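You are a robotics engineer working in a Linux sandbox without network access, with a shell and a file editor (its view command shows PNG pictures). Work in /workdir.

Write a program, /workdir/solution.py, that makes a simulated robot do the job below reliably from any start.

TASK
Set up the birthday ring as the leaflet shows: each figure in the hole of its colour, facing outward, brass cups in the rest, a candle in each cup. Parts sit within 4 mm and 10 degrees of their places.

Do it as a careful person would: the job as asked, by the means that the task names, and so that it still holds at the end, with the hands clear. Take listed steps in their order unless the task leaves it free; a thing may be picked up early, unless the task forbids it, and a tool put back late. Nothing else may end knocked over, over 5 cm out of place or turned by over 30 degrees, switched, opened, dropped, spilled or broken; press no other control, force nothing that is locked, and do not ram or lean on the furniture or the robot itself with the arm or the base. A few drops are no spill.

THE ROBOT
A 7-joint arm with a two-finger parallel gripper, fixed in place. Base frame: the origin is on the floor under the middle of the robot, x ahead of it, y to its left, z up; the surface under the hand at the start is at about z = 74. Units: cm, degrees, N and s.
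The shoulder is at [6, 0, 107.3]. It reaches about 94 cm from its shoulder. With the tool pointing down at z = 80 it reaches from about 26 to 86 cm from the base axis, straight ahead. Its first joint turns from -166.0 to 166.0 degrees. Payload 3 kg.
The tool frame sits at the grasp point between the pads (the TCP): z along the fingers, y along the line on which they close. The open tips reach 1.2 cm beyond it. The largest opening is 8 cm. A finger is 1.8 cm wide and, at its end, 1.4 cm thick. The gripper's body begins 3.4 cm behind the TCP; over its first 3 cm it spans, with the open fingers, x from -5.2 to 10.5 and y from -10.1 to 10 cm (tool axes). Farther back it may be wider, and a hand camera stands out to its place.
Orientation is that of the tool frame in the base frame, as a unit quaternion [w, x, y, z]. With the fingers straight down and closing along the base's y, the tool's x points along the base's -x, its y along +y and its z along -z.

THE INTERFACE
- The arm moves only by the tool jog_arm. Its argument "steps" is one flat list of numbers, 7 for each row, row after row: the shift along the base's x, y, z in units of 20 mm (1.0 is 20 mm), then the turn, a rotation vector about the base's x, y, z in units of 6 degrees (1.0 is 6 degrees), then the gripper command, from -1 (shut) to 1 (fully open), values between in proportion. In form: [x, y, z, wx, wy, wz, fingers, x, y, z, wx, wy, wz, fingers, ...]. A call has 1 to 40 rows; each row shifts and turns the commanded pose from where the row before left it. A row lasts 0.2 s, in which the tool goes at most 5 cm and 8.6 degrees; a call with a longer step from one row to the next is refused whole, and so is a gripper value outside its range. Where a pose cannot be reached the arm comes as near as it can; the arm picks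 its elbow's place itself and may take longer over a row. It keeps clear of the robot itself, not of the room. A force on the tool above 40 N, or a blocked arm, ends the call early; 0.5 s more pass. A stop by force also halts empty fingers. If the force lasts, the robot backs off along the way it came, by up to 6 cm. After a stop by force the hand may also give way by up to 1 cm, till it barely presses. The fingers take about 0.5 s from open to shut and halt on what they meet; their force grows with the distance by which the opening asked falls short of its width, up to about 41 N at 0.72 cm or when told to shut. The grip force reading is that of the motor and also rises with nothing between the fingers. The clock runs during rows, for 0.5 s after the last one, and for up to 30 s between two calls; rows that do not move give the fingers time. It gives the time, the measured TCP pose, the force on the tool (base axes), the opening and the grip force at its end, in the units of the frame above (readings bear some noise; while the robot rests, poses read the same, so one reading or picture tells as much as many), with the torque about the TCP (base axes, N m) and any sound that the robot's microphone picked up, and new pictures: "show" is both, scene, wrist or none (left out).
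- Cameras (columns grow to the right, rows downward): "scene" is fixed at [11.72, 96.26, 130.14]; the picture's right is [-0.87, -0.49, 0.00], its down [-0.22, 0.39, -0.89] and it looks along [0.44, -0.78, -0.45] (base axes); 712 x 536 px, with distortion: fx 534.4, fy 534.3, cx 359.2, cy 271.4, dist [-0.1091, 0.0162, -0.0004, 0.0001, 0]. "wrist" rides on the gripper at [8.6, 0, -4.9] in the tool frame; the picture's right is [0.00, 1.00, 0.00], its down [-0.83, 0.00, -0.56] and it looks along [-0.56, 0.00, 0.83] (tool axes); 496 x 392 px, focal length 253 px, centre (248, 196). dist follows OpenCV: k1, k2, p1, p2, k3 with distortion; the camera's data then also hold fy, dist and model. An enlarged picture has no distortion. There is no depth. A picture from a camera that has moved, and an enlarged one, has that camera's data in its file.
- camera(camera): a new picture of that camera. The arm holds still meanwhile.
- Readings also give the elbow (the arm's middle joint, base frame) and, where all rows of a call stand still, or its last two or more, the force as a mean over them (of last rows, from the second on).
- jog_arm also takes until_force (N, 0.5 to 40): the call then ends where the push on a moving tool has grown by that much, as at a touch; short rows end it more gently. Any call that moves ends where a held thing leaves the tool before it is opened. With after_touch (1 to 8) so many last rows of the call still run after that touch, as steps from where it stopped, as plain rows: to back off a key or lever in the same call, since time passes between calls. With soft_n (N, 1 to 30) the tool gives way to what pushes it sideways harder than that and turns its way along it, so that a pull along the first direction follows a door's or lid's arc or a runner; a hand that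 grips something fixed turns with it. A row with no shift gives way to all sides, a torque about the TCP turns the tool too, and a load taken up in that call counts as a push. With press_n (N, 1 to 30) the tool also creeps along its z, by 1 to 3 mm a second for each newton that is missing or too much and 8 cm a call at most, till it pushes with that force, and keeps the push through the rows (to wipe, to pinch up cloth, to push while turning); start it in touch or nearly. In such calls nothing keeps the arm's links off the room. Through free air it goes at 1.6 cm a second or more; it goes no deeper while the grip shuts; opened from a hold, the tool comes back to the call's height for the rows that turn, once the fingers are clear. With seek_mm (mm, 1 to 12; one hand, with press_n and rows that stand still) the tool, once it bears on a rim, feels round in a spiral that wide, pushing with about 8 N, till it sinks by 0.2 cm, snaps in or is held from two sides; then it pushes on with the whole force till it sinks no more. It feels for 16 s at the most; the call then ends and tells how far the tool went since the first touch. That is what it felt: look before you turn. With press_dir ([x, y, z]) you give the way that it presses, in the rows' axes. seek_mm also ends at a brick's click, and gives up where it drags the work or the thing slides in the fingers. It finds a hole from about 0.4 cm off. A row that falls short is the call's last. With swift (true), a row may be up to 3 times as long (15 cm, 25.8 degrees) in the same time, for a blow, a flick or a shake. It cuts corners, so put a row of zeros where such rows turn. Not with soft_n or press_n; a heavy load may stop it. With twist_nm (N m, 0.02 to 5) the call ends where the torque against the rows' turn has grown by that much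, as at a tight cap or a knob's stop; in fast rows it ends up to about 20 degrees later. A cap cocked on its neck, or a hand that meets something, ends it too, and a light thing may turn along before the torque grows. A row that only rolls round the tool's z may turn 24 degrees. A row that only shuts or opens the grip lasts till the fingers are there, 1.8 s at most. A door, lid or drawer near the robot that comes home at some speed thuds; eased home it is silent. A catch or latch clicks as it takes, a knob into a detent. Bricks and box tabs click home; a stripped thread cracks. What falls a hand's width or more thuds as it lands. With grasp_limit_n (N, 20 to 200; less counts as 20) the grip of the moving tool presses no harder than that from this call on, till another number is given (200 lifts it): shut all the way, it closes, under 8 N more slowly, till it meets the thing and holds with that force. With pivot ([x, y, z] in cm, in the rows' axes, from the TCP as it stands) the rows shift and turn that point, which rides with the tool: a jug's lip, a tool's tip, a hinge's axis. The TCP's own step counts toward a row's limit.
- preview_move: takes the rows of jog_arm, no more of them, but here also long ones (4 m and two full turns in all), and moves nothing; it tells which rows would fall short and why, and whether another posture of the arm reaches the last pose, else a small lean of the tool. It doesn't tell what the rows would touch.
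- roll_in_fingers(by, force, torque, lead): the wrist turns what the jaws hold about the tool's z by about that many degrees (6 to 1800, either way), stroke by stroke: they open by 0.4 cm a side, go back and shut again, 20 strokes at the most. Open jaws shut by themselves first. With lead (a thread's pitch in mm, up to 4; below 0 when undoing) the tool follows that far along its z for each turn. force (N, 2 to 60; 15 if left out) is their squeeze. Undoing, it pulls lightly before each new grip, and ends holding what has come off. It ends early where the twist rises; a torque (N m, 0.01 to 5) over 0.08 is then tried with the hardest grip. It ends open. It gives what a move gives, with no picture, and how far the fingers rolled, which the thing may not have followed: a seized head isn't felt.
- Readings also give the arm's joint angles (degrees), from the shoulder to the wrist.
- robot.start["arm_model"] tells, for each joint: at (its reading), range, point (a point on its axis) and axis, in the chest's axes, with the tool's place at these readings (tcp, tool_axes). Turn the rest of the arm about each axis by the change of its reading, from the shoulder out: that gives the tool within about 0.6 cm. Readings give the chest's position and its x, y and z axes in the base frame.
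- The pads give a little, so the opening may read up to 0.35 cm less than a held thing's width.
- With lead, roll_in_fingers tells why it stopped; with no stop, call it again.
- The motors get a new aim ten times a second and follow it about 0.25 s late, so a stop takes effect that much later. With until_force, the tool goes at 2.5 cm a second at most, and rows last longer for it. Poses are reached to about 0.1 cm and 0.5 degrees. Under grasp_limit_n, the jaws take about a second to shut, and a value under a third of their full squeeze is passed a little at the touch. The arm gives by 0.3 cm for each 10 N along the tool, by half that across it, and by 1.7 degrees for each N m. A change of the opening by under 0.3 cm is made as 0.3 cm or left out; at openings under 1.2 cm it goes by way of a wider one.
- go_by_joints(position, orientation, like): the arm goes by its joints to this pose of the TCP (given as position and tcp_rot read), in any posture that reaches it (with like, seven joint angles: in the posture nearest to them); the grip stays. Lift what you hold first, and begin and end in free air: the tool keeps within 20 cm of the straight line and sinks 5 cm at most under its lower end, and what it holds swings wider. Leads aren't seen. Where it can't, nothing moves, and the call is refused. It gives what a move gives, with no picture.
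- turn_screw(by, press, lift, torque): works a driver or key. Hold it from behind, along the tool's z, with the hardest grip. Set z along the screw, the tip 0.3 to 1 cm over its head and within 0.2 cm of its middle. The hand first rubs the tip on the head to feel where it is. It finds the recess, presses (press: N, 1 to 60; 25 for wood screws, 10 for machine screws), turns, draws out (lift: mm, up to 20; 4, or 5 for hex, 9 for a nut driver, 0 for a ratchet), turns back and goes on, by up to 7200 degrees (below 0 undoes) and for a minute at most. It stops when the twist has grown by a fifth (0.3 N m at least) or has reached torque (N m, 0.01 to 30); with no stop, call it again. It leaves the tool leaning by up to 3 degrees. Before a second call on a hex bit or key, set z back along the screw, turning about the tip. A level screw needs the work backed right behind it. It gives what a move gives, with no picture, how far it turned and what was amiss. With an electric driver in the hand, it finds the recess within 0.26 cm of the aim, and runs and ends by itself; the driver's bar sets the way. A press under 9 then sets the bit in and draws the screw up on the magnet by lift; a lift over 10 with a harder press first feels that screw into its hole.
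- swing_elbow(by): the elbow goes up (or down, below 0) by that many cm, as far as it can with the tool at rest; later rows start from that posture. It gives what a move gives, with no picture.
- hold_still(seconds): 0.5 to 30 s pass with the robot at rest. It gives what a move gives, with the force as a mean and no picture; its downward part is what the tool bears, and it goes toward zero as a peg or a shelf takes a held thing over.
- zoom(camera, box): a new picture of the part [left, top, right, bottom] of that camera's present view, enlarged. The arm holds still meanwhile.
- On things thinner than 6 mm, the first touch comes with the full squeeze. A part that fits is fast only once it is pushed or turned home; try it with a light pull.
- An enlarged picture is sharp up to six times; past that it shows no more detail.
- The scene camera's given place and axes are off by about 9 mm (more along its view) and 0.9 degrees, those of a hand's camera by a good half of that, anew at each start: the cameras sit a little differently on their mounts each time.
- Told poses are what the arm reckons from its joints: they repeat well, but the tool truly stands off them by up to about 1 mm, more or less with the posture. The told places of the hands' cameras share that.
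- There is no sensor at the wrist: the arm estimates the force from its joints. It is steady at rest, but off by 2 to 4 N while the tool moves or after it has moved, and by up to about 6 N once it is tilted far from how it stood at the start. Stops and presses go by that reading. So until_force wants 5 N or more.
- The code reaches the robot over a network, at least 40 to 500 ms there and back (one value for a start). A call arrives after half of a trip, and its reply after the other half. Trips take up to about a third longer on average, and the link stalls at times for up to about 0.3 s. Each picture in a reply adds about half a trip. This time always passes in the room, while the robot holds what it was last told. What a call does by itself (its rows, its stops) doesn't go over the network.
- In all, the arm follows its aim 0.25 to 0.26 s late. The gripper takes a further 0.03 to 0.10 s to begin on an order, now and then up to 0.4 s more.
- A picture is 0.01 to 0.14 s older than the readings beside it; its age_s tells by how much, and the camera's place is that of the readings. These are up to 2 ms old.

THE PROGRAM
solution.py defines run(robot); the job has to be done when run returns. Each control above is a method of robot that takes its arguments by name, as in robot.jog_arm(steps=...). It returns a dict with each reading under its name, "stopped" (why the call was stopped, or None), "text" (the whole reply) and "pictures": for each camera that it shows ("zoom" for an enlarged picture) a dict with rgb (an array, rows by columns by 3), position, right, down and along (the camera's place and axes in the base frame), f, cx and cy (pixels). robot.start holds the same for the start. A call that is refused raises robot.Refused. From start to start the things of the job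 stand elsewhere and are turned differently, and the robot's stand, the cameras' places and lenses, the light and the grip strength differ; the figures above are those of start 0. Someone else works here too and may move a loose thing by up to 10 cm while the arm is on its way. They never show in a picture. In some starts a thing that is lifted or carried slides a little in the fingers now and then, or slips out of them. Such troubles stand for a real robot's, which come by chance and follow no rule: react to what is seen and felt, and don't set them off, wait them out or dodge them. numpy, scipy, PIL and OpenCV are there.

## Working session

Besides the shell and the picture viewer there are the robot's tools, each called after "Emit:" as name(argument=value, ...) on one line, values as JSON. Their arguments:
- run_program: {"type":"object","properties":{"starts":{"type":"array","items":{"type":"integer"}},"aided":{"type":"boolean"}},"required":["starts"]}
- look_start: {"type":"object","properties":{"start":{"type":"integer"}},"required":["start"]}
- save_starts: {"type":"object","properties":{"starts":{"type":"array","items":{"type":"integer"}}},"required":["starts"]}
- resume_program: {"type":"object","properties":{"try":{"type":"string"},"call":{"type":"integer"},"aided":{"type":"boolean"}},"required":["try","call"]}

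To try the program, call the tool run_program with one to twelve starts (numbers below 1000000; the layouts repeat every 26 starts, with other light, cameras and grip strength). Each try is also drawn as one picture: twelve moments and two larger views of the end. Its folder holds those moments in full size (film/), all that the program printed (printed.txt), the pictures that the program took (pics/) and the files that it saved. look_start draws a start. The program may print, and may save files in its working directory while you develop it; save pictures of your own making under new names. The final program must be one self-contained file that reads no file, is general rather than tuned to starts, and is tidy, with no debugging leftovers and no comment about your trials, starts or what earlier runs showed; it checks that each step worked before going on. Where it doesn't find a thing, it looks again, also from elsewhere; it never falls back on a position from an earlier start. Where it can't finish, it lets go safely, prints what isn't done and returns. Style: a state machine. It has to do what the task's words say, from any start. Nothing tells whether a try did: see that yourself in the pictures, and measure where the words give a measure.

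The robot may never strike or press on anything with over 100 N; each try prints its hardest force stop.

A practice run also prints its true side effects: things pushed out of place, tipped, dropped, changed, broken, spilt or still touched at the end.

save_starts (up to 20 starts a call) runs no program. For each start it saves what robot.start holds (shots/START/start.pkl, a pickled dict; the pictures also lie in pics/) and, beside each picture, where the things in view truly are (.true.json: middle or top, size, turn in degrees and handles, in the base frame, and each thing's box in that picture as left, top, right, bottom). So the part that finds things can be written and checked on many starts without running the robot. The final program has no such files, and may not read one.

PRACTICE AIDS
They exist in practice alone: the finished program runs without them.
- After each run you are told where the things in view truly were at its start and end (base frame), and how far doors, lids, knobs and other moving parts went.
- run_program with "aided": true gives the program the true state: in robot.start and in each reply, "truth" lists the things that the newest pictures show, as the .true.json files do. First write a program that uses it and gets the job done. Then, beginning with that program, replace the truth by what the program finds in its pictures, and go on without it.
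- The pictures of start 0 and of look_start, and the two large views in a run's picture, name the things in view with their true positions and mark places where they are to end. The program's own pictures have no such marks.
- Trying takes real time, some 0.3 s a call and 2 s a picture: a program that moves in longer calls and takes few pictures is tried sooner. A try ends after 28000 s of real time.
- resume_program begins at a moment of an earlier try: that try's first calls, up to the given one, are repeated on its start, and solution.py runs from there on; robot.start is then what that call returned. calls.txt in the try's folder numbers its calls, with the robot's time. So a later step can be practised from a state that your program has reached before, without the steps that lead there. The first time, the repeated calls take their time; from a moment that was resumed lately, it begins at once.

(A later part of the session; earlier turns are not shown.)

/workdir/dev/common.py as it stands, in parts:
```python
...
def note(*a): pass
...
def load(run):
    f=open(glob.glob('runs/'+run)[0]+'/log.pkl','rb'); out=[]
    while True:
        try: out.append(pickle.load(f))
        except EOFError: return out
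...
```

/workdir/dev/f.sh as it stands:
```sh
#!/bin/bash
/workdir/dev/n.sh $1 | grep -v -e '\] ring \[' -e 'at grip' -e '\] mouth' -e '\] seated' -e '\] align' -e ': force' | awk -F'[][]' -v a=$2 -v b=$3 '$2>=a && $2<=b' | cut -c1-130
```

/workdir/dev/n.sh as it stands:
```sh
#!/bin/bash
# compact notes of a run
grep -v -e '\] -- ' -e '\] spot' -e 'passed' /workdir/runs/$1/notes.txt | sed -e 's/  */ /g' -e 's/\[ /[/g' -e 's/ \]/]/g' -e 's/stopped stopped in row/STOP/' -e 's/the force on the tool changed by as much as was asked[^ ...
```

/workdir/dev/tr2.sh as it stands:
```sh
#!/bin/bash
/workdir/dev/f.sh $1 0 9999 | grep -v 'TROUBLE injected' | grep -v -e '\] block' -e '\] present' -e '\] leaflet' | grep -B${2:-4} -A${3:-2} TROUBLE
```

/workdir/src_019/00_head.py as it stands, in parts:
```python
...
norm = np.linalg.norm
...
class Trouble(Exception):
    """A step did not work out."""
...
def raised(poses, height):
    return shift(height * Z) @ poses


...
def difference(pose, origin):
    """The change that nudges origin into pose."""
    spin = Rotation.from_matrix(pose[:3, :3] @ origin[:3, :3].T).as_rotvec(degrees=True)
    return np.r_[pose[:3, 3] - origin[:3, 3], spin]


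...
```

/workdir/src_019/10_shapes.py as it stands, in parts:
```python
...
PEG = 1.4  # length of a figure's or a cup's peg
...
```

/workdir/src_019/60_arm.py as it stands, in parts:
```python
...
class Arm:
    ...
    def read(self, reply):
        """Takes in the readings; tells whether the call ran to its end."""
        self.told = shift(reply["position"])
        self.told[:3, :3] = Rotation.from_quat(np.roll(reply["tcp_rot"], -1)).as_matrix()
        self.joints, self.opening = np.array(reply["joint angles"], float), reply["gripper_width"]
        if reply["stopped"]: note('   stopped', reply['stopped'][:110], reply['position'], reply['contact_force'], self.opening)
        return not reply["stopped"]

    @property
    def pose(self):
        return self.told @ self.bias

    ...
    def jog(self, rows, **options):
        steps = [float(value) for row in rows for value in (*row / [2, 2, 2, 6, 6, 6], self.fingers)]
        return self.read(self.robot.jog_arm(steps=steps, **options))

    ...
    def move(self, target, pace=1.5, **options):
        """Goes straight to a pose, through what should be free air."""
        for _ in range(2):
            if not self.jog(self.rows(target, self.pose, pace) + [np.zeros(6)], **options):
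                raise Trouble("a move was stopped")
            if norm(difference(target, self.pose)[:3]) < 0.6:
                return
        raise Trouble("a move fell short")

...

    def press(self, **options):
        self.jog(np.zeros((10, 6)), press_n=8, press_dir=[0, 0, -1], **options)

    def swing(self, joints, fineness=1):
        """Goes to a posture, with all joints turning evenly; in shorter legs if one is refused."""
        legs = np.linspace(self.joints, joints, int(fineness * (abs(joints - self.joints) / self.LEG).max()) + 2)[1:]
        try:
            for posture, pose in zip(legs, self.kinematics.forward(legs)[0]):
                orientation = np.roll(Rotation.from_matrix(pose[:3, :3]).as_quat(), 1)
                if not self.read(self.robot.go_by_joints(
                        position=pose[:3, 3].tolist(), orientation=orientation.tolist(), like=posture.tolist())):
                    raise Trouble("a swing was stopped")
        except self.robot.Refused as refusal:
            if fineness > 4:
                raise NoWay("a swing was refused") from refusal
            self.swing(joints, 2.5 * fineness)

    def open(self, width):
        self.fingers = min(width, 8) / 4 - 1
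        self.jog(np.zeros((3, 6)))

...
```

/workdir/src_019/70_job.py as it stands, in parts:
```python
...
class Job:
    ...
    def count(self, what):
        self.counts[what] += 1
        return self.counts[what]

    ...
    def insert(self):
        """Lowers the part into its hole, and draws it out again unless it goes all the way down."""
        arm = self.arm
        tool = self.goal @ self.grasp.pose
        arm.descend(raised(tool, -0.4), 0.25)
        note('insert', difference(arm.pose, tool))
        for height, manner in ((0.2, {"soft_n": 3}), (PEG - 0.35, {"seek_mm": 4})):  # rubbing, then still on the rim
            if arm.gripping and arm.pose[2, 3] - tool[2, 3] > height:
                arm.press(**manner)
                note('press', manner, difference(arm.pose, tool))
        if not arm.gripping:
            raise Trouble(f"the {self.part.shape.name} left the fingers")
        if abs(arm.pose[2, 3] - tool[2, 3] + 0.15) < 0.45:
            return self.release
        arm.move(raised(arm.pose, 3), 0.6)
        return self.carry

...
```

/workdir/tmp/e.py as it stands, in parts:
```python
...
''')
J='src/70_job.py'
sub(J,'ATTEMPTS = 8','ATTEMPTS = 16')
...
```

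```bash
cd /workdir && for r in 020_start260044 020_start26038 020_start104043; do echo == $r; dev/tr2.sh $r 3 1; done; python3 - <<'P'
L=[l.split() for l in open('/workdir/runs/019_start260044/calls.txt')]
ab={'go_by_joints':'G','jog_arm':'j','hold_still':'h','zoom':'z'}
out='';prev=0
for n,t,_,name in L[100:]:
    t=float(t)
    if name=='hold_still': prev=t; continue
    out+= (f' z{n}@{t:.0f}\n' if name=='zoom' else f' {ab[name]}{t-prev:.1f}')
    prev=t
print(out)
P
```

```text
== 020_start260044
[211] check 0.77 [0.07 0.81]
[211] plan cup [76. 2.66 75.68] 0.62 [1.8 4.5 0. 1.] tilt 10.57 10.0 True
[218] pre 0.0 [-0.15 0.15 -0. -0.03 -0.01 0.]
[218] TROUBLE the cup is not seen where it was
[230] found cup 0.99 [81.26 4.17 75.64] 0.34 -0.0 False
== 020_start26038
[165] width 4.2 4.2
[166] goal False [27.6 54.48 75.56] 96.04 14.38
[168] stopped the held thing left the tool; the commanded pose is now the measured one [57.0, 55.57, 80.45] [-0.4, 1.4, -0.4] 0.0
[168] TROUBLE a swing was stopped
[179] found number 0.95 [64.5 54.03 77.07] 101.08 -106.86 True
== 020_start104043
[178] check 0.74 [0.06 0.38]
[178] plan cup [75.74 -0.32 75.74] 0.28 [1.8 4.5 0. 1.] tilt 10.28 10.0 True
[186] pre 0.0 [0. 0. 0. 0. 0. 0.]
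[186] TROUBLE the cup is not seen where it was
[198] found cup 1.0 [78.38 8.49 75.63] 0.28 0.0 False
 j204.0 G3.9 j3.6 j1.7 j1.7 z107@217
 j2.6 j2.4 j2.2 j2.3 j1.8 j1.9 G2.9 z116@235
 G2.4 z119@239
 G2.4 z122@244
 G7.2 j1.6 j1.7 z127@256
 j2.8 j2.4 j2.1 j2.6 G2.3 j3.5 z135@274
 j3.0 z138@279
 j2.3 j1.6 j2.4 z143@287
 j6.0 G2.3 G2.3 j1.4 j1.6 j1.8 z151@304
 j3.1 j2.3 j2.2 j3.0 G2.4 G2.3 j3.3 z160@325
 j2.9 z163@330
 j2.3 j1.8 j2.4 z168@338
 j3.4 G1.9 G1.9 j2.6 j1.9 j1.7 z176@354
 j3.4 j2.4 j2.1 j2.2 G3.2 j2.7 z184@371
 z186@374
 j2.5 z189@378
 j2.3 j3.0 j2.1 j2.6 z195@390
 j3.9 G2.2 G2.2 j1.5 j1.8 j1.8 z203@405
 j3.2 j2.4 j2.2 j1.8 G3.5 j1.5 z211@422
 z213@424
 j2.4 z216@428
 j3.5 j1.6 j2.4 z221@438
 j3.8 G2.2 G2.1 j1.7 j1.8 j1.9 z229@453
 j3.3 j2.3 j2.2 j2.3 G4.1 j2.8 z237@472
 z239@474
 j2.5 z242@479
 j3.8 j1.7 j2.4 z247@489
 j3.8 G2.1 j3.6 j1.7 j1.8 z254@504
 j2.7 j2.4 j2.1 j1.6 G1.4 z261@516
 z263@518
 j2.5 z266@522
 j1.7 z269@526
 j3.6 j1.7 j2.2 z274@535
 j4.6 G2.2 G2.2 j3.5 j1.7 j2.0 z282@553
 j2.7 j2.3 j2.2 j2.2 G2.3 G2.3 j2.6 z291@572
 z293@574
 j2.5 z296@578
 j2.6 j2.9 j2.2 j2.2 z302@590
 j4.1 G4.3 j3.2 j1.8 j1.7 z309@607
 j2.6 j2.4 j2.3 j2.8 G2.7 j3.9 z317@626
 z319@628
 j2.4 z322@632
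 j3.7 j1.7 j2.2 z327@642
 j5.0 G2.6 j3.5 j1.8 j1.8 z334@658
 j2.7 j2.5 j2.1 j2.6 G2.4 G2.2 j3.8 z343@679
 z345@681
 j2.5 z348@685
 j2.4 j2.7 j1.7 j2.2 z354@696
 j5.6 G1.7 j1.8 j1.8 z360@709
 j3.7 j3.0 j2.1 j1.8 G1.8 z367@723
 z369@726
 j2.4 z372@730
 j3.2 j2.2 j2.6 z377@740
 j5.1 G1.7 j1.8 j1.8 j1.8 z384@754
 j3.6 j3.0 j2.1 j2.8 G2.8 j4.7 z392@775
 z394@777
 j2.4 z397@781
 j3.2 j2.2 j2.5 z402@791
 j4.9 G2.0 j1.8 j1.8 j1.8 z409@805
 j3.5 j3.0 j2.2 j2.7 G2.1 j3.5 z417@824
 z419@826
 j2.4 z422@831
 j3.7 j1.8 j2.5 z427@841
 j5.7 G2.9 j2.5 j1.8 j1.8 z434@857
 j3.6 j3.1 j2.2 j2.1 G1.8 j1.7 z442@874
 z444@876
 j2.4 z447@880
 j3.8 j1.7 j2.6 z452@890
 j1.8 G3.2 G3.4 z457@900
 G2.9 z460@905
 G2.9 z463@910
 j1.7
```

```bash
cd /workdir && cat > solution.py <<'P'
def run(robot):
    print(robot.start["text"][:900])
    robot.camera(camera="wrist"); robot.camera(camera="scene")
P
ls runs/019_start260044/film
```

```text
00_0s.png
01_35s.png
02_62s.png
03_129s.png
04_164s.png
05_226s.png
06_281s.png
07_390s.png
08_482s.png
09_671s.png
10_785s.png
11_912s.png
```

Emit:
resume_program(try="019_start260044", call=111)

```text
start 260044: the program ran to its end; ended at 228 s after 2 calls; force stops 0; side effects: none; picture: runs/021_start260044/film.png
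truly, at the start (base frame, cm): birthday ring middle [66.6, 19.6, 75.0], turned 6.0 degrees; wooden number middle [43.6, 41.4, 77.9], turned -81.0 degrees; wooden tree middle [46.1, 50.0, 77.9], turned 57.0 degrees; wooden toadstool middle [59.7, 67.6, 77.2], turned 34.0 degrees; wooden heart middle [65.1, 65.1, 75.0], turned 155.0 degrees; wooden star middle [80.2, 44.0, 77.5], turned 119.0 degrees; brass cup middle [44.9, 6.9, 75.6], turned -19.0 degrees; beeswax candle middle [69.3, 0.7, 79.0], turned -90.0 degrees; brass cup middle [75.1, -9.7, 75.6], turned -91.0 degrees; beeswax candle middle [69.3, -5.1, 79.0], turned -90.0 degrees; brass cup middle [76.0, 2.6, 75.6], turned -91.0 degrees; beeswax candle middle [69.3, -10.9, 79.0], turned -90.0 degrees; brass cup middle [78.1, -21.4, 75.6], turned 139.0 degrees; beeswax candle middle [69.3, -16.7, 79.0], turned -90.0 degrees; figure block middle [65.5, 47.0, 75.0], turned -90.0 degrees
truly, at the end (base frame, cm): birthday ring middle [66.6, 19.6, 75.0], turned 6.0 degrees; wooden number middle [43.6, 41.4, 77.9], turned -81.0 degrees; wooden tree middle [69.1, 29.3, 78.5], turned -14.0 degrees; wooden toadstool middle [59.7, 67.6, 77.2], turned 34.0 degrees; wooden heart middle [67.2, 62.2, 75.0], turned 71.0 degrees; wooden star middle [62.2, 28.6, 78.1], turned -153.0 degrees; brass cup middle [44.9, 6.9, 75.6], turned -19.0 degrees; figure block middle [65.5, 47.0, 75.0], turned -90.0 degrees
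time: 226.4
position: [63.75, 62.21, 87.06]
tcp_rot: [0.16, -0.53, 0.827, 0.103]
contact_force: [-1.4, -3.1, -2.3]
torque: [0.44, -0.35, -0.05]
gripper_width: 0.0
gripper_force: 18.9
joint angles: [46.6, 62.2, -0.6, 56.8, 11.5, 40.8, -26.3]
elbow: [27.9, 23.11, 114.69]
joints allow a turn about the tool's z of: [160.0, -200.0]
chest position: [0.0, 0.0, 107.3]
chest axes: [[1.0, 0.0, 0.0], [0.0, 1.0, 0.0], [0.0, 0.0, 1.0]]
stopped in row 6: the held thing left the tool; the commanded pose is now the measured one
```

Emit:
resume_program(try="019_start260044", call=193)

```text
start 260044: the program ran to its end; ended at 391 s after 2 calls; force stops 0; side effects: none; picture: runs/022_start260044/film.png
truly, at the start (base frame, cm): birthday ring middle [66.6, 19.6, 75.0], turned 6.0 degrees; wooden number middle [43.6, 41.4, 77.9], turned -81.0 degrees; wooden tree middle [46.1, 50.0, 77.9], turned 57.0 degrees; wooden toadstool middle [59.7, 67.6, 77.2], turned 34.0 degrees; wooden heart middle [65.1, 65.1, 75.0], turned 155.0 degrees; wooden star middle [80.2, 44.0, 77.5], turned 119.0 degrees; brass cup middle [44.9, 6.9, 75.6], turned -19.0 degrees; beeswax candle middle [69.3, 0.7, 79.0], turned -90.0 degrees; brass cup middle [75.1, -9.7, 75.6], turned -91.0 degrees; beeswax candle middle [69.3, -5.1, 79.0], turned -90.0 degrees; brass cup middle [76.0, 2.6, 75.6], turned -91.0 degrees; beeswax candle middle [69.3, -10.9, 79.0], turned -90.0 degrees; brass cup middle [78.1, -21.4, 75.6], turned 139.0 degrees; beeswax candle middle [69.3, -16.7, 79.0], turned -90.0 degrees; figure block middle [65.5, 47.0, 75.0], turned -90.0 degrees
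truly, at the end (base frame, cm): birthday ring middle [66.7, 19.7, 75.0], turned 6.0 degrees; wooden number middle [43.6, 41.4, 77.9], turned -81.0 degrees; wooden tree middle [69.2, 29.3, 78.5], turned -14.0 degrees; wooden toadstool middle [59.7, 67.6, 77.2], turned 34.0 degrees; wooden heart middle [66.5, 62.4, 75.0], turned 80.0 degrees; wooden star middle [62.3, 28.6, 78.1], turned -153.0 degrees; brass cup middle [44.9, 6.9, 75.6], turned -19.0 degrees; brass cup middle [76.0, 2.6, 75.6], turned -91.0 degrees; candle block middle [65.5, -8.0, 75.0], turned -90.0 degrees; figure block middle [65.5, 47.0, 75.0], turned -90.0 degrees; leaflet middle [97.0, 28.3, 87.3], turned -91.0 degrees
time: 389.5
position: [56.92, 16.84, 81.93]
tcp_rot: [0.001, 0.799, -0.602, 0.0]
contact_force: [-1.5, 0.4, -1.3]
torque: [0.07, -0.27, -0.04]
gripper_width: 2.58
gripper_force: 0.0
joint angles: [17.7, 23.2, 0.5, 129.7, -0.7, 27.2, -87.2]
elbow: [25.1, 6.21, 133.09]
joints allow a turn about the tool's z of: [250.0, -160.0]
chest position: [0.0, 0.0, 107.3]
chest axes: [[1.0, 0.0, 0.0], [0.0, 1.0, 0.0], [0.0, 0.0, 1.0]]
```

```bash
cd /workdir && cat runs/0{1,2}*/notes.txt | grep 'stopped' | grep -v TROUBLE | sed -e 's/^\[[0-9]*\] *//' -e 's/row [0-9]*/row N/' -e 's/\[.*//' -e 's/[0-9.]\+/N/g' | sort | uniq -c | sort -rn | cut -c1-200; python3 - <<'P'
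import pickle,glob,numpy as np
rows=[]
for f in sorted(glob.glob('/workdir/runs/0[12][0-9]_*/log.pkl')):
    r=f.split('/')[-2]
    if int(r[:3])<14: continue
    with open(f,'rb') as h:
        n=-1
        while True:
            try: name,kw,out=pickle.load(h)
            except EOFError: break
            if isinstance(out,str): continue
            n+=1
            if 'contact_force' in out and name!='start':
                F=np.linalg.norm(out['contact_force'])
                if F>14: rows.append((round(F),r,n,name,{k:v for k,v in kw.items() if k not in('steps','position','orientation','like')},out['contact_force'],out['gripper_width']))
rows.sort(key=lambda x:-x[0]); print(len(rows))
for x in rows[:25]: print(x)
P
```

```text
    439 stopped stopped in row N: the force on the tool changed by as much as was asked; the commanded pose now lies on the r 
    104 stopped stopped in row N: the force on the tool changed by as much as was asked; the commanded pose now lies on the ro 
      7 stopped stopped in row N: the held thing left the tool; the commanded pose is now the measured one 
      6 stopped stopped in row N: it sank and bears again, or is held from two sides; the commanded pose is now the measured o 
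      5 stopped the held thing left the tool; the commanded pose is now the measured one 
      3 stopped stopped in row N: it sank and bears again, or is held from two sides; the commanded pose is now the measured  
2
(14, '015_start10', 421, 'jog_arm', {'grasp_limit_n': 20}, [-0.3, 2.0, 14.0], 0.0)
(14, '015_start10', 463, 'jog_arm', {'grasp_limit_n': 20}, [0.4, -1.6, 14.4], 0.0)
```

```bash
cd /workdir && cp final_019.py solution.py && dev/n.sh 020_start260044 | sed -n '/plan heart/,/plan toadstool/p' | head -70; python3 - <<'P'
import pickle,numpy as np,glob,cv2
with open('/workdir/runs/020_start260044/log.pkl','rb') as h:
    n=-1;pt=0
    while True:
        try: name,kw,out=pickle.load(h)
        except EOFError: break
        if isinstance(out,str): continue
        n+=1
        if 104<=n<=114: print(n,name,round(out['time']-pt,1) if 'time' in out else '',{k:v for k,v in kw.items() if k not in('steps','position','orientation','like','box')},out.get('position'),out.get('contact_force'),out.get('gripper_width'))
        pt=out.get('time',pt)
fs=sorted(glob.glob('/workdir/runs/019_start260044/pics/*_zoom.png'))
zs=[int(l.split()[0]) for l in open('/workdir/runs/019_start260044/calls.txt') if 'zoom' in l]
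print(len(fs),len(zs))
ims=[]
for z,f in zip(zs,fs):
    if z in (107,119,127,138,143,151,163,168,176,189,195,203):
        im=cv2.resize(cv2.imread(f),(330,261)); cv2.putText(im,str(z),(5,20),0,0.7,(0,255,255),2); ims.append(im)
cv2.imwrite('/workdir/tmp/a.png',np.vstack([np.hstack(ims[i:i+4]) for i in range(0,12,4)]))
P
```

```text
[100] plan heart [65.07 65.25 75.09] 98.06 [1.67 4.5 6.75 1.] tilt 21.94 120.0 False
[107] pre 0.79 [-0.03 -0.12 0.01 0.09 -0.06 0.07]
[108] at grip [-0.02 0.05 0.02 0.2 0.38 0.05]
[109] width 1.53 1.67
[110] goal False [44.34 63.08 75.57] 97.83 22.19
[115] hold 0.66 [-0.01 0.01 0.09 0.6 -2.4 1.13]
[115] align [0.03 -0.09 -3.59 -1.37 -1.84 1.14]
[118] hold 0.68 [0.08 -0.01 0.1 0.71 -4.36 -0.67]
[118] align [0.01 0.04 0.07 -3.11 -3.32 -0.36]
[121] hold 0.74 [0.01 0. -0. 0.47 -0.02 -0.31]
[121] align [-0.07 0. -0.01 -0.36 0.1 0.]
[126] check 0.9 [50.22 108.04]
[126] plan heart [41.52 64.64 75.1] 98.18 [4.74 7.5 3.7 1.] tilt 48.05 50.94 True
[134] pre 0.92 [-0.01 0. 0.02 0.21 -0.09 0.]
[135] at grip [0.07 0.06 -0.02 0.08 -0.31 -0.46]
[136] width 4.66 4.74
[137] goal True [56.95 16.94 74.75] 0.0 50.63
[145] hold 0.91 [0.05 0.03 -0.03 -0.3 1. 0.65]
[145] ring [0.86] [-0.02 0.01 -0.03 -0. 0. 0.01]
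[145] align [0.03 -0.06 -2.43 0.19 1.14 0.36]
[148] hold 0.95 [-0.01 0.01 0.01 0.02 -0.09 0.07]
[148] ring [0.89 0.87] [0.1 -0. 0.05 0. 0. -0.23]
[148] align [0.07 0.05 0.01 0.16 -0.05 -0.21]
[149] STOP 11: force [58.06, 17.06, 80.1] [-2.2, 0.1, -1.7] 4.66
[149] insert [-0.02 -0.07 -0.01 0.23 0.25 0.28]
[153] ring [0.98] [-0.1 0. -0.04 0. 0. 0.3]
[153] check 0.88 [0.03 1.16]
[153] plan toadstool [59.67 67.7 77.29] 0.49 [1.19 4. 0.3 1.] tilt 25.32 25.0 True
104 jog_arm 1.7 {} [63.79, 62.35, 80.88] [-1.9, -1.1, -1.5] 4.45
105 jog_arm 1.8 {'until_force': 12} [63.68, 62.36, 79.33] [-0.9, -1.3, -1.8] 4.45
106 hold_still 1.5 {'seconds': 0.5} [63.68, 62.36, 79.34] [-1.0, -1.4, -1.7] 4.45
107 zoom  {'camera': 'wrist'} None None None
108 jog_arm 3.0 {'until_force': 6} [63.73, 62.28, 76.58] [-0.6, -1.8, -1.2] 4.45
109 jog_arm 2.5 {'grasp_limit_n': 35} [63.72, 62.29, 76.58] [-0.3, -1.6, -1.2] 1.53
110 jog_arm 2.1 {} [63.76, 62.26, 79.58] [-2.3, -1.5, -3.6] 1.53
111 jog_arm 2.6 {} [63.74, 62.27, 87.04] [-2.1, -1.8, -2.2] 1.53
112 go_by_joints 3.1 {} [44.24, 63.11, 87.14] [-1.3, -0.8, -1.8] 1.53
113 jog_arm 3.5 {'until_force': 12} [44.31, 63.16, 80.99] [-1.7, -0.9, -1.9] 1.53
114 hold_still 1.5 {'seconds': 0.5} [44.31, 63.16, 81.0] [-1.7, -1.0, -2.0] 1.53
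98 98
```

View /workdir/tmp/a.png

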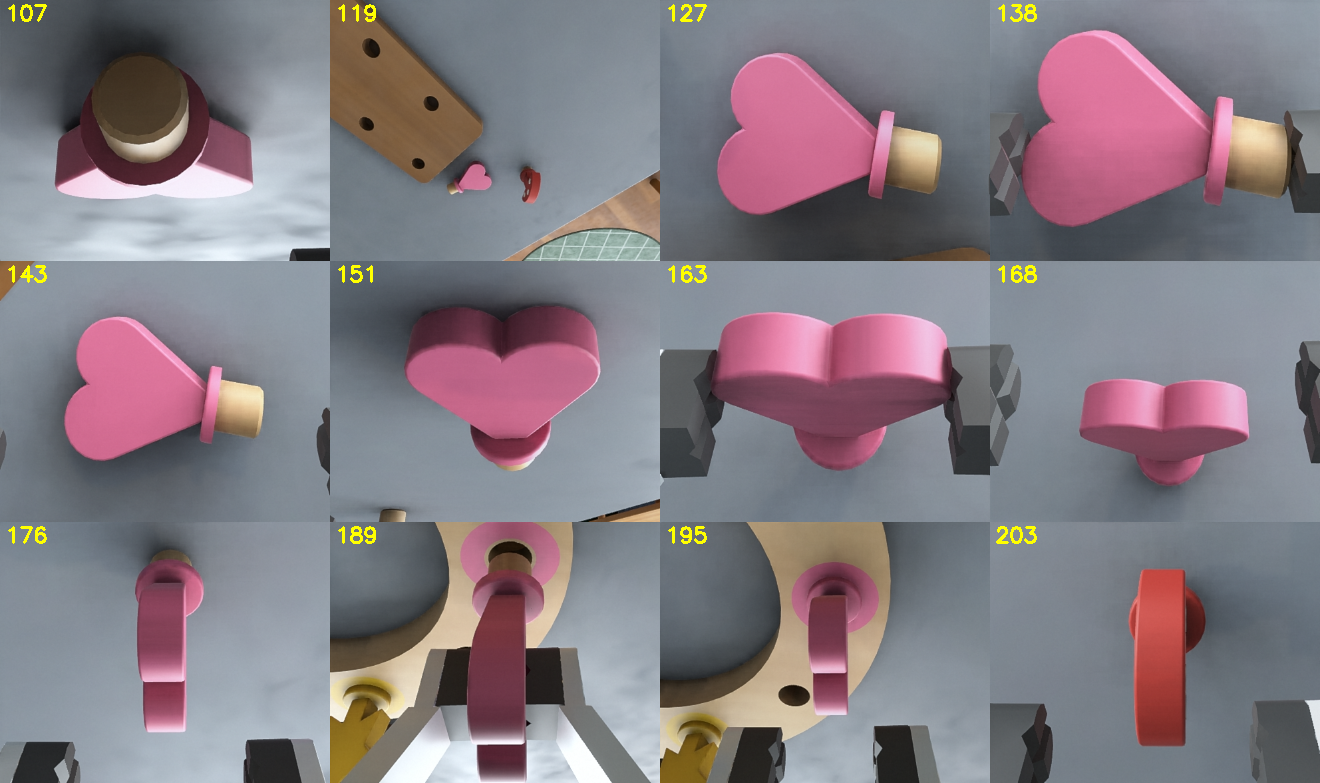

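```bash
cd /workdir && python3 - <<'P'
import pickle,glob,numpy as np
for f in sorted(glob.glob('/workdir/runs/0[12][0-9]_*/log.pkl')):
    r=f.split('/')[-2]
    if int(r[:3])<16: continue
    rows=[];hs=[]
    with open(f,'rb') as h:
        n=-1;pt=0;pp=None;pd=0;pf=None
        while True:
            try: name,kw,out=pickle.load(h)
            except EOFError: break
            if isinstance(out,str): continue
            n+=1
            if 'time' in out:
                d=out['time']-pt
                if name=='hold_still': hs.append(d)
                if 'press_n' in kw: rows.append((n,'seek' if 'seek_mm' in kw else 'soft',d,np.round(np.array(out['position'])-pp,2).tolist(),pf,out['contact_force'],out['gripper_width']))
                pt=out['time'];pp=np.array(out['position']);pd=d;pf=out['contact_force']
    for x in rows: print(r,x[0],x[1],round(x[2]-np.median(hs),1),*x[3:])
P
python3 - <<'P'
import numpy as np
L=[l.split() for l in open('/workdir/runs/019_start260044/calls.txt')]
t=np.array([float(l[1]) for l in L]); d=np.diff(t,prepend=0)
print(np.percentile([x for x,l in zip(d,L) if l[3]=='hold_still'],[0,10,50]), d[[190,297,349]])
P
```

```text
016_start108 172 soft 1.5 [0.02, -0.03, -1.23] [-0.4, 0.7, -1.4] [-1.0, -0.2, 6.8] 1.17
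016_start108 201 soft 1.5 [0.04, 0.05, -1.26] [0.4, 0.1, -0.3] [-4.8, 0.5, 8.7] 1.76
016_start108 226 soft 1.5 [0.04, -0.05, -1.26] [-2.0, -0.7, -0.1] [-1.9, -1.0, 7.1] 1.74
016_start111 157 soft 1.6 [-0.09, 0.0, -1.32] [0.6, 0.4, 1.6] [-2.5, 1.2, 8.2] 1.16
016_start111 289 soft 1.5 [-0.01, 0.05, -1.01] [-0.8, 1.5, 0.7] [0.0, 5.2, 1.1] 1.78
016_start112 277 soft 1.5 [0.03, 0.02, -1.27] [0.1, 1.2, -0.5] [-1.9, -0.1, 8.8] 1.73
016_start118 151 soft 1.5 [-0.07, 0.01, -1.14] [0.0, -0.1, 2.0] [-1.2, -1.3, 4.6] 1.17
016_start118 225 soft 1.5 [-0.02, 0.01, -0.03] [-0.3, 1.1, 2.6] [-3.2, 0.8, 7.8] 1.76
016_start118 226 seek 1.3 [-0.02, 0.0, -1.29] [-3.2, 0.8, 7.8] [0.1, -0.2, 3.3] 1.76
016_start118 280 soft 1.5 [-0.01, -0.02, -1.24] [0.7, -0.6, 3.0] [0.0, -0.4, 3.0] 1.72
016_start119 199 soft 1.5 [-0.07, 0.0, -1.31] [1.5, -0.3, 0.5] [-2.3, -0.9, 5.6] 1.76
016_start123 108 soft 1.6 [0.04, 0.0, -1.18] [1.0, -0.7, 0.6] [-0.7, 0.6, 8.2] 1.17
016_start123 212 soft 1.5 [-0.03, 0.0, -0.79] [-0.7, -0.8, 2.5] [-1.2, 1.0, 1.4] 1.72
016_start123 225 soft 1.5 [0.0, 0.0, -1.26] [-1.7, 0.2, 2.2] [-3.3, 1.7, 6.3] 1.72
016_start123 252 soft 1.5 [-0.02, -0.01, -1.21] [-1.7, -0.3, 2.1] [-1.0, 0.6, 5.1] 1.72
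016_start123 280 soft 1.5 [-0.06, 0.0, -0.72] [-0.6, 0.1, 3.2] [0.3, -1.2, 1.9] 1.76
016_start126 176 soft 1.5 [-0.01, 0.01, -1.27] [-0.1, 0.6, 1.5] [0.9, 0.9, 6.2] 1.17
016_start129 177 soft 1.5 [-0.03, 0.01, -0.04] [-1.9, -0.2, 4.1] [-3.1, -0.3, 6.9] 1.17
016_start129 178 seek 2.0 [-0.08, -0.05, -1.28] [-3.1, -0.3, 6.9] [-0.4, -0.8, 3.2] 1.17
016_start129 231 soft 1.5 [-0.03, 0.0, -1.26] [-0.4, 1.0, 0.8] [-3.4, -0.5, 5.2] 1.74
016_start129 256 soft 1.5 [-0.01, 0.01, -1.21] [0.4, 1.1, 1.2] [-2.7, -0.7, 7.9] 1.74
016_start129 283 soft 1.5 [-0.01, 0.0, -1.28] [-1.1, -0.8, 2.3] [-0.9, -0.6, 6.0] 1.74
017_start208 249 soft 1.5 [-0.01, 0.0, -1.24] [-1.6, -0.5, 0.3] [-3.0, -0.5, 8.7] 4.66
017_start210 347 soft 1.5 [-0.17, -0.05, -0.42] [2.2, -0.6, 1.5] [3.3, 0.9, 1.5] 1.72
017_start210 358 soft 1.5 [-0.07, 0.0, -0.37] [-0.4, 0.0, 2.9] [2.0, 1.5, -2.0] 1.72
017_start212 129 soft 1.5 [0.02, 0.0, -1.26] [-2.7, -1.0, 1.1] [-4.2, -2.3, 8.0] 1.18
017_start212 302 soft 1.5 [0.02, 0.0, -1.21] [-2.1, 0.5, 0.1] [-5.9, -0.5, 7.4] 1.75
017_start217 324 soft 1.5 [-0.1, -0.02, -1.35] [-0.3, 0.3, -0.6] [-1.5, 0.0, 7.1] 1.73
017_start220 359 soft 1.5 [0.04, -0.04, -1.27] [-0.6, -1.3, 1.8] [-4.7, -1.6, 9.1] 1.75
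017_start220 412 soft 1.5 [-0.04, -0.01, -1.31] [0.4, -1.4, 0.1] [-0.3, -2.2, 8.6] 1.71
017_start227 230 soft 1.5 [0.06, 0.02, -1.26] [0.5, 1.8, 0.0] [-2.0, 1.2, 8.4] 1.18
017_start227 256 soft 1.5 [0.01, -0.02, -1.3] [-1.1, -0.2, 0.0] [-1.7, 1.9, 6.5] 1.74
017_start227 283 soft 1.4 [-0.08, 0.01, -1.35] [-0.3, -0.2, 1.4] [-4.5, 0.0, 6.6] 1.73
017_start230 173 soft 1.5 [0.01, -0.01, -1.27] [0.3, 0.6, 0.5] [-1.6, 1.2, 7.1] 4.65
017_start230 221 soft 1.5 [0.0, -0.02, -1.26] [0.1, -1.9, -1.1] [-0.9, -2.2, 7.9] 1.17
017_start230 247 soft 1.5 [-0.02, 0.0, -1.26] [0.4, -1.1, 1.5] [0.4, 0.1, 7.7] 1.77
017_start232 271 soft 1.5 [0.09, 0.02, -1.28] [-0.3, 0.5, 0.3] [-1.2, -1.4, 6.0] 4.12
017_start232 297 soft 1.5 [-0.07, 0.0, -0.53] [-0.7, 2.6, 1.5] [1.1, 0.9, 1.3] 1.78
017_start232 332 soft 1.5 [-0.01, -0.01, -1.27] [-1.0, 0.6, -2.2] [-2.9, -1.1, 7.2] 1.72
017_start233 320 soft 1.4 [0.04, -0.01, -1.26] [-0.7, 0.6, -1.9] [-2.5, 1.5, 6.7] 1.16
020_start104043 297 soft 1.4 [-0.06, 0.02, -0.06] [0.2, 1.1, 4.0] [-1.9, 0.7, 8.6] 1.78
020_start104043 298 seek 2.0 [-0.03, 0.03, -1.31] [-1.9, 0.7, 8.6] [0.8, -0.8, 2.3] 1.77
020_start260044 250 soft 1.4 [0.02, 0.03, -1.26] [-2.5, 0.0, -1.0] [-3.9, -0.9, 9.8] 1.73
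020_start260044 278 soft 1.4 [-0.14, 0.0, -0.58] [-3.2, -2.5, -1.0] [-2.4, 2.8, -0.3] 1.73
020_start260044 289 soft 1.5 [0.01, 0.06, -0.97] [-2.9, 1.8, -2.2] [-5.0, 1.9, 8.2] 1.73
020_start26038 248 soft 1.4 [-0.02, 0.02, -1.31] [-0.1, 0.9, -0.6] [-0.6, 0.0, 7.3] 1.78
020_start26038 275 soft 1.5 [0.05, 0.0, -1.24] [-1.4, -0.8, -1.4] [-2.2, -1.6, 7.5] 1.74
020_start26038 328 soft 1.5 [-0.01, -0.05, -1.3] [-0.3, 1.1, 0.2] [-3.0, -1.5, 8.3] 1.74
020_start5231 257 soft 1.5 [0.0, 0.01, -1.29] [-1.9, 0.1, 1.5] [-2.9, -0.7, 7.4] 1.79
020_start5231 283 soft 1.5 [-0.04, 0.01, -1.29] [-2.0, 0.3, -0.3] [-3.5, -2.8, 7.8] 1.71
[1.4 1.4 1.5] [3.  2.9 2.7]
```

```bash
cd /workdir && python3 - <<'P'
def sub(f,a,b):
    s=open(f).read(); assert s.count(a)==1,(a,s.count(a)); open(f,'w').write(s.replace(a,b))
f='src/60_arm.py'
sub(f,'''"""Takes in the readings; tells whether the call ran to its end."""''','''"""Takes in the readings; tells why the call was stopped, if it was."""''')
sub(f,'''        return not reply["stopped"]
''','''        return (reply["stopped"] or "").split(";")[0]
''')
sub(f,'''            if not self.jog(self.rows(target, self.pose, pace) + [np.zeros(6)], **options):
                raise Trouble("a move was stopped")
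''','''            stopped = self.jog(self.rows(target, self.pose, pace) + [np.zeros(6)], **options)
            if stopped:
                raise Trouble(stopped)
''')
sub(f,'''                if not self.read(self.robot.go_by_joints(
                        position=pose[:3, 3].tolist(), orientation=orientation.tolist(), like=posture.tolist())):
                    raise Trouble("a swing was stopped")
''','''                stopped = self.read(self.robot.go_by_joints(
                    position=pose[:3, 3].tolist(), orientation=orientation.tolist(), like=posture.tolist()))
                if stopped:
                    raise Trouble(stopped)
''')
sub(f,'''    def press(self, **options):
        self.jog(np.zeros((10, 6)), press_n=8, press_dir=[0, 0, -1], **options)
''','''    def ease_down(self, depth):
        """Sinks slowly, giving way to the sides."""
        self.jog(self.rows(raised(self.pose, -depth), self.pose, 0.12), soft_n=3, until_force=10)

    def feel_for_hole(self):
        self.jog(np.zeros((10, 6)), press_n=8, press_dir=[0, 0, -1], seek_mm=4)
''')
f='src/70_job.py'
sub(f,'''        for height, manner in ((0.2, {"soft_n": 3}), (PEG - 0.35, {"seek_mm": 4})):  # rubbing, then still on the rim
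            if arm.gripping and arm.pose[2, 3] - tool[2, 3] > height:
                arm.press(**manner)
                note('press', manner, difference(arm.pose, tool))
''','''        if arm.gripping and arm.pose[2, 3] - tool[2, 3] > 0.2:  # it rubs
            arm.ease_down(arm.pose[2, 3] - tool[2, 3] + 0.3)
            note('press soft', difference(arm.pose, tool))
        if arm.gripping and arm.pose[2, 3] - tool[2, 3] > PEG - 0.35:  # it stands on the rim
            arm.feel_for_hole()
            note('press seek', difference(arm.pose, tool))
''')
P
grep -n '\.jog(\|\.read(' src/*.py | cut -c1-150; dev/build.sh
```

```text
src/60_arm.py:19:        self.read(robot.start)
src/60_arm.py:40:        return self.read(self.robot.jog_arm(steps=steps, **options))
src/60_arm.py:51:            stopped = self.jog(self.rows(target, self.pose, pace) + [np.zeros(6)], **options)
src/60_arm.py:61:        self.jog(self.rows(over, self.pose, pace)[:8] + self.rows(target, over, pace), until_force=6)
src/60_arm.py:66:        self.jog(self.rows(raised(self.pose, -depth), self.pose, 0.12), soft_n=3, until_force=10)
src/60_arm.py:69:        self.jog(np.zeros((10, 6)), press_n=8, press_dir=[0, 0, -1], seek_mm=4)
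src/60_arm.py:77:                stopped = self.read(self.robot.go_by_joints(
src/60_arm.py:88:        self.jog(np.zeros((3, 6)))
src/60_arm.py:92:        self.jog(np.zeros((6, 6)), grasp_limit_n=force)
src/60_arm.py:96:        self.read(self.robot.hold_still(seconds=0.5))
src/70_job.py:375:        arm.jog(arm.rows(raised(arm.pose, max(0, self.world.table + 16 - arm.pose[2, 3])), arm.pose, 0.8))
src/70_job.py:389:            arm.jog(arm.rows(raised(arm.pose, max(0, TABLE + 28 - arm.pose[2, 3])), arm.pose, 1.5))
1770 lines
```

Emit:
run_program(starts=[315,316,319,326,331,337])

```text
start 315: the program ran to its end; ended at 683 s after 406 calls; force stops 0; side effects: none; picture: runs/023_start315/film.png
truly, at the start (base frame, cm): birthday ring middle [52.9, 45.8, 75.0], turned -44.0 degrees; wooden number middle [22.8, 39.5, 77.9], turned -59.0 degrees; wooden tree middle [46.5, 65.3, 77.9], turned -71.0 degrees; wooden toadstool middle [30.3, 77.5, 77.2], turned -45.0 degrees; wooden heart middle [17.7, 71.1, 77.3], turned -47.0 degrees; wooden star middle [36.1, 33.0, 77.5], turned 170.0 degrees; brass cup middle [41.0, 26.0, 75.6], turned -153.0 degrees; beeswax candle middle [66.2, 31.8, 79.0], turned -45.0 degrees; brass cup middle [69.6, 35.4, 75.6], turned 115.0 degrees; beeswax candle middle [70.3, 27.7, 79.0], turned -45.0 degrees; brass cup middle [41.0, 17.7, 75.6], turned 9.0 degrees; beeswax candle middle [74.4, 23.6, 79.0], turned -45.0 degrees; brass cup middle [84.9, 16.2, 75.6], turned 40.0 degrees; beeswax candle middle [78.5, 19.5, 79.0], turned -45.0 degrees; candle block middle [69.6, 23.0, 75.0], turned -45.0 degrees
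truly, at the end (base frame, cm): birthday ring middle [52.8, 45.8, 75.0], turned -44.0 degrees; wooden number middle [45.4, 39.0, 78.5], turned -44.0 degrees; wooden tree middle [61.9, 50.1, 78.5], turned -64.0 degrees; wooden toadstool middle [58.7, 37.7, 77.8], turned -144.0 degrees; wooden heart middle [44.6, 51.4, 77.9], turned -124.0 degrees; wooden star middle [57.0, 54.9, 78.1], turned 156.0 degrees; brass cup middle [62.5, 43.2, 76.2], turned 26.0 degrees; beeswax candle middle [52.1, 35.8, 80.8], turned -35.0 degrees; brass cup middle [52.1, 35.8, 76.2], turned 59.0 degrees; beeswax candle middle [62.6, 43.2, 80.8], turned -44.0 degrees; brass cup middle [50.2, 55.4, 76.2], turned -5.0 degrees; beeswax candle middle [50.2, 55.4, 80.8], turned -15.0 degrees; brass cup middle [42.9, 44.8, 76.2], turned 121.0 degrees; beeswax candle middle [42.9, 44.8, 80.8], turned -10.0 degrees; leaflet middle [67.5, 69.5, 87.3], turned -51.0 degrees; candle block middle [69.7, 23.0, 75.0], turned -45.0 degrees
grip: the fingers did not close squarely on the cup
The ring is set up.

start 316: the program ran to its end; ended at 657 s after 393 calls; force stops 0; side effects: none; picture: runs/023_start316/film.png
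truly, at the start (base frame, cm): birthday ring middle [65.1, 16.2, 75.0], turned -88.0 degrees; wooden number middle [43.8, 53.4, 77.9], turned 179.0 degrees; wooden tree middle [69.9, 45.1, 77.9], turned -168.0 degrees; wooden toadstool middle [66.2, 61.1, 77.2], turned -153.0 degrees; wooden heart middle [76.8, 34.6, 77.3], turned 111.0 degrees; wooden star middle [48.5, 40.9, 77.5], turned -25.0 degrees; brass cup middle [39.9, -22.6, 75.6], turned 116.0 degrees; beeswax candle middle [64.3, -4.3, 79.0], turned -90.0 degrees; brass cup middle [45.7, -19.5, 75.6], turned 167.0 degrees; beeswax candle middle [64.3, -10.1, 79.0], turned -90.0 degrees; brass cup middle [77.7, -15.5, 75.6], turned -46.0 degrees; beeswax candle middle [64.3, -15.9, 79.0], turned -90.0 degrees; brass cup middle [40.2, -7.2, 75.6], turned 24.0 degrees; beeswax candle middle [64.3, -21.7, 79.0], turned -90.0 degrees; figure block middle [61.8, 42.0, 75.0], turned -90.0 degrees
truly, at the end (base frame, cm): birthday ring middle [65.0, 16.2, 75.0], turned -88.0 degrees; wooden number middle [55.0, 16.3, 78.5], turned -87.0 degrees; wooden tree middle [74.5, 13.1, 78.5], turned -108.0 degrees; wooden toadstool middle [63.7, 6.3, 77.8], turned 172.0 degrees; wooden heart middle [63.0, 25.9, 77.9], turned -168.0 degrees; wooden star middle [74.3, 20.0, 78.1], turned -68.0 degrees; brass cup middle [57.1, 22.3, 76.2], turned 17.0 degrees; beeswax candle middle [57.7, 9.5, 80.8], turned -79.0 degrees; brass cup middle [69.7, 25.0, 76.2], turned 169.0 degrees; beeswax candle middle [70.4, 7.7, 80.8], turned -88.0 degrees; brass cup middle [70.4, 7.7, 76.2], turned 5.0 degrees; beeswax candle middle [69.8, 25.1, 80.8], turned -59.0 degrees; brass cup middle [57.7, 9.5, 76.2], turned 35.0 degrees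; beeswax candle middle [57.1, 22.2, 80.8], turned -53.0 degrees; leaflet middle [92.3, 23.3, 87.3], turned -96.0 degrees; candle block middle [60.5, -13.0, 75.0], turned -90.0 degrees
The ring is set up.

start 319: the program ran to its end; ended at 675 s after 395 calls; force stops 0; side effects: none; picture: runs/023_start319/film.png
truly, at the start (base frame, cm): birthday ring middle [64.0, 14.9, 75.0], turned -91.0 degrees; wooden number middle [79.6, 39.6, 77.9], turned 62.0 degrees; wooden tree middle [38.1, 39.6, 77.9], turned 155.0 degrees; wooden toadstool middle [50.4, 40.7, 77.2], turned -57.0 degrees; wooden heart middle [72.0, 32.9, 77.3], turned 137.0 degrees; wooden star middle [42.7, 49.1, 77.5], turned 61.0 degrees; brass cup middle [53.2, -28.3, 75.6], turned -1.0 degrees; beeswax candle middle [64.3, -4.3, 79.0], turned -90.0 degrees; brass cup middle [82.1, -26.3, 75.6], turned -69.0 degrees; beeswax candle middle [64.3, -10.1, 79.0], turned -90.0 degrees; brass cup middle [73.2, -5.8, 75.6], turned 97.0 degrees; beeswax candle middle [64.3, -15.9, 79.0], turned -90.0 degrees; brass cup middle [43.1, -15.7, 75.6], turned -38.0 degrees; beeswax candle middle [64.3, -21.7, 79.0], turned -90.0 degrees; candle block middle [60.5, -13.0, 75.0], turned -90.0 degrees
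truly, at the end (base frame, cm): birthday ring middle [64.0, 14.9, 75.0], turned -91.0 degrees; wooden number middle [53.9, 15.6, 78.5], turned -91.0 degrees; wooden tree middle [73.3, 11.2, 78.5], turned 68.0 degrees; wooden toadstool middle [62.0, 5.1, 77.8], turned -11.0 degrees; wooden heart middle [62.5, 24.7, 77.9], turned -170.0 degrees; wooden star middle [73.4, 18.1, 78.1], turned 108.0 degrees; brass cup middle [69.2, 23.4, 76.2], turned 42.0 degrees; beeswax candle middle [56.2, 8.6, 80.8], turned -81.0 degrees; brass cup middle [56.5, 21.5, 76.2], turned -165.0 degrees; beeswax candle middle [68.8, 6.1, 80.8], turned -76.0 degrees; brass cup middle [56.2, 8.6, 76.2], turned 75.0 degrees; beeswax candle middle [69.2, 23.4, 80.8], turned -61.0 degrees; brass cup middle [68.8, 6.1, 76.2], turned 36.0 degrees; beeswax candle middle [56.5, 21.5, 80.8], turned -41.0 degrees; leaflet middle [93.0, 20.4, 87.3], turned -90.0 degrees; candle block middle [60.5, -13.0, 75.0], turned -90.0 degrees
The ring is set up.

start 326: the program ran to its end; ended at 845 s after 412 calls; force stops 0; side effects: none; picture: runs/023_start326/film.png
truly, at the start (base frame, cm): birthday ring middle [67.4, 20.4, 75.0], turned -94.0 degrees; wooden number middle [36.9, 30.8, 77.9], turned -48.0 degrees; wooden tree middle [47.3, 52.0, 77.9], turned 177.0 degrees; wooden toadstool middle [76.9, 51.3, 77.2], turned 2.0 degrees; wooden heart middle [45.9, 17.9, 77.3], turned -103.0 degrees; wooden star middle [72.6, 39.9, 77.5], turned 2.0 degrees; brass cup middle [49.0, -25.2, 75.6], turned 21.0 degrees; beeswax candle middle [62.7, 1.3, 79.0], turned -89.0 degrees; brass cup middle [43.7, 10.8, 75.6], turned 8.0 degrees; beeswax candle middle [62.8, -4.5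, 79.0], turned -89.0 degrees; brass cup middle [79.0, -15.0, 75.6], turned 66.0 degrees; beeswax candle middle [62.9, -10.3, 79.0], turned -89.0 degrees; brass cup middle [69.5, -8.3, 75.6], turned -129.0 degrees; beeswax candle middle [63.0, -16.1, 79.0], turned -89.0 degrees; candle block middle [59.1, -7.4, 75.0], turned -89.0 degrees
truly, at the end (base frame, cm): birthday ring middle [67.4, 20.5, 75.0], turned -94.0 degrees; wooden number middle [57.4, 21.6, 78.5], turned -94.0 degrees; wooden tree middle [76.6, 16.4, 78.5], turned -114.0 degrees; wooden toadstool middle [65.0, 10.8, 77.8], turned -13.0 degrees; wooden heart middle [66.4, 30.4, 77.9], turned -174.0 degrees; wooden star middle [77.0, 23.2, 78.1], turned -74.0 degrees; brass cup middle [60.2, 27.4, 76.2], turned 140.0 degrees; beeswax candle middle [59.4, 14.6, 80.8], turned -68.0 degrees; brass cup middle [59.4, 14.6, 76.2], turned -106.0 degrees; beeswax candle middle [71.8, 11.4, 80.8], turned -94.0 degrees; brass cup middle [72.9, 28.7, 76.2], turned 63.0 degrees; beeswax candle middle [73.0, 28.7, 80.8], turned -64.0 degrees; brass cup middle [71.9, 11.4, 76.2], turned -98.0 degrees; beeswax candle middle [60.2, 27.4, 80.8], turned -43.0 degrees; leaflet middle [93.6, 14.0, 87.3], turned -88.0 degrees; candle block middle [59.1, -7.4, 75.0], turned -89.0 degrees
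carry: the held thing left the tool
The ring is set up.

start 331: the program ran to its end; ended at 88 s after 58 calls; force stops 0; side effects: none; picture: runs/023_start331/film.png
truly, at the start (base frame, cm): birthday ring middle [65.7, 8.8, 75.0], turned -83.0 degrees; wooden number middle [73.8, 30.4, 77.9], turned 158.0 degrees; wooden tree middle [52.6, 55.1, 77.9], turned 170.0 degrees; wooden toadstool middle [46.9, 46.0, 77.2], turned -41.0 degrees; wooden heart middle [78.8, 45.8, 77.3], turned -44.0 degrees; wooden star middle [43.1, 28.2, 77.5], turned 23.0 degrees; brass cup middle [43.5, 16.0, 75.6], turned -109.0 degrees; beeswax candle middle [64.3, -9.3, 79.0], turned -90.0 degrees; brass cup middle [72.8, -12.2, 75.6], turned 160.0 degrees; beeswax candle middle [64.3, -15.1, 79.0], turned -90.0 degrees; brass cup middle [42.2, -0.8, 75.6], turned 45.0 degrees; beeswax candle middle [64.3, -20.9, 79.0], turned -90.0 degrees; brass cup middle [49.6, -24.8, 75.6], turned -38.0 degrees; beeswax candle middle [64.3, -26.7, 79.0], turned -90.0 degrees; figure block middle [60.5, 37.0, 75.0], turned -90.0 degrees
truly, at the end (base frame, cm): birthday ring middle [65.7, 8.8, 75.0], turned -83.0 degrees; wooden number middle [73.8, 30.4, 77.9], turned 158.0 degrees; wooden tree middle [52.6, 55.1, 77.9], turned 170.0 degrees; wooden toadstool middle [46.9, 46.0, 77.2], turned -41.0 degrees; wooden heart middle [78.8, 45.8, 77.3], turned -44.0 degrees; wooden star middle [43.1, 28.2, 77.5], turned 23.0 degrees; brass cup middle [43.5, 16.0, 75.6], turned -109.0 degrees; beeswax candle middle [64.3, -9.3, 79.0], turned -90.0 degrees; brass cup middle [72.8, -12.2, 75.6], turned 160.0 degrees; beeswax candle middle [64.3, -15.1, 79.0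], turned -90.0 degrees; brass cup middle [42.2, -0.8, 75.6], turned 45.0 degrees; beeswax candle middle [64.3, -20.9, 79.0], turned -90.0 degrees; brass cup middle [49.6, -24.8, 75.6], turned -38.0 degrees; beeswax candle middle [64.3, -26.7, 79.0], turned -90.0 degrees; candle block middle [60.5, -18.0, 75.0], turned -90.0 degrees; leaflet middle [92.3, 17.0, 87.3], turned -90.0 degrees
calibrate: the views of the ring do not agree
calibrate: the views of the ring do not agree
calibrate: the views of the ring do not agree
Not done: star at hole 6, tree at hole 5, heart at hole 8, toadstool at hole 3, number at hole 1, cup at hole 2, cup at hole 4, cup at hole 7, cup at hole 9, candle at hole 2, candle at hole 4, candle at hole 7, candle at hole 9

start 337: the program ran to its end; ended at 655 s after 393 calls; force stops 0; side effects: none; picture: runs/023_start337/film.png
truly, at the start (base frame, cm): birthday ring middle [63.6, 12.6, 75.0], turned -91.0 degrees; wooden number middle [73.4, 28.6, 77.9], turned 169.0 degrees; wooden tree middle [73.0, 37.9, 77.9], turned -117.0 degrees; wooden toadstool middle [74.3, 52.3, 77.2], turned 44.0 degrees; wooden heart middle [41.0, 23.4, 77.3], turned -128.0 degrees; wooden star middle [47.0, 54.3, 77.5], turned -172.0 degrees; brass cup middle [49.7, -34.3, 75.6], turned 112.0 degrees; beeswax candle middle [65.8, -5.8, 79.0], turned -89.0 degrees; brass cup middle [76.9, -8.1, 75.6], turned -137.0 degrees; beeswax candle middle [65.9, -11.6, 79.0], turned -89.0 degrees; brass cup middle [45.5, 11.3, 75.6], turned -106.0 degrees; beeswax candle middle [66.0, -17.4, 79.0], turned -89.0 degrees; brass cup middle [41.9, -14.6, 75.6], turned 58.0 degrees; beeswax candle middle [66.2, -23.2, 79.0], turned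 -89.0 degrees; candle block middle [62.2, -14.6, 75.0], turned -89.0 degrees
truly, at the end (base frame, cm): birthday ring middle [63.6, 12.5, 75.0], turned -91.0 degrees; wooden number middle [53.6, 13.2, 78.5], turned -91.0 degrees; wooden tree middle [72.9, 8.9, 78.5], turned -111.0 degrees; wooden toadstool middle [61.7, 2.7, 77.8], turned 169.0 degrees; wooden heart middle [62.0, 22.4, 77.9], turned -171.0 degrees; wooden star middle [73.1, 15.8, 78.1], turned 109.0 degrees; brass cup middle [56.1, 19.1, 76.2], turned 40.0 degrees; beeswax candle middle [55.8, 6.2, 80.8], turned -80.0 degrees; brass cup middle [68.4, 3.8, 76.2], turned -93.0 degrees; beeswax candle middle [68.4, 3.7, 80.8], turned -75.0 degrees; brass cup middle [55.8, 6.2, 76.2], turned -123.0 degrees; beeswax candle middle [68.7, 21.1, 80.8], turned -61.0 degrees; brass cup middle [68.7, 21.1, 76.2], turned 57.0 degrees; beeswax candle middle [56.1, 19.1, 80.8], turned -40.0 degrees; leaflet middle [88.0, 26.0, 87.3], turned -90.0 degrees; candle block middle [62.2, -14.6, 75.0], turned -89.0 degrees
The ring is set up.
```

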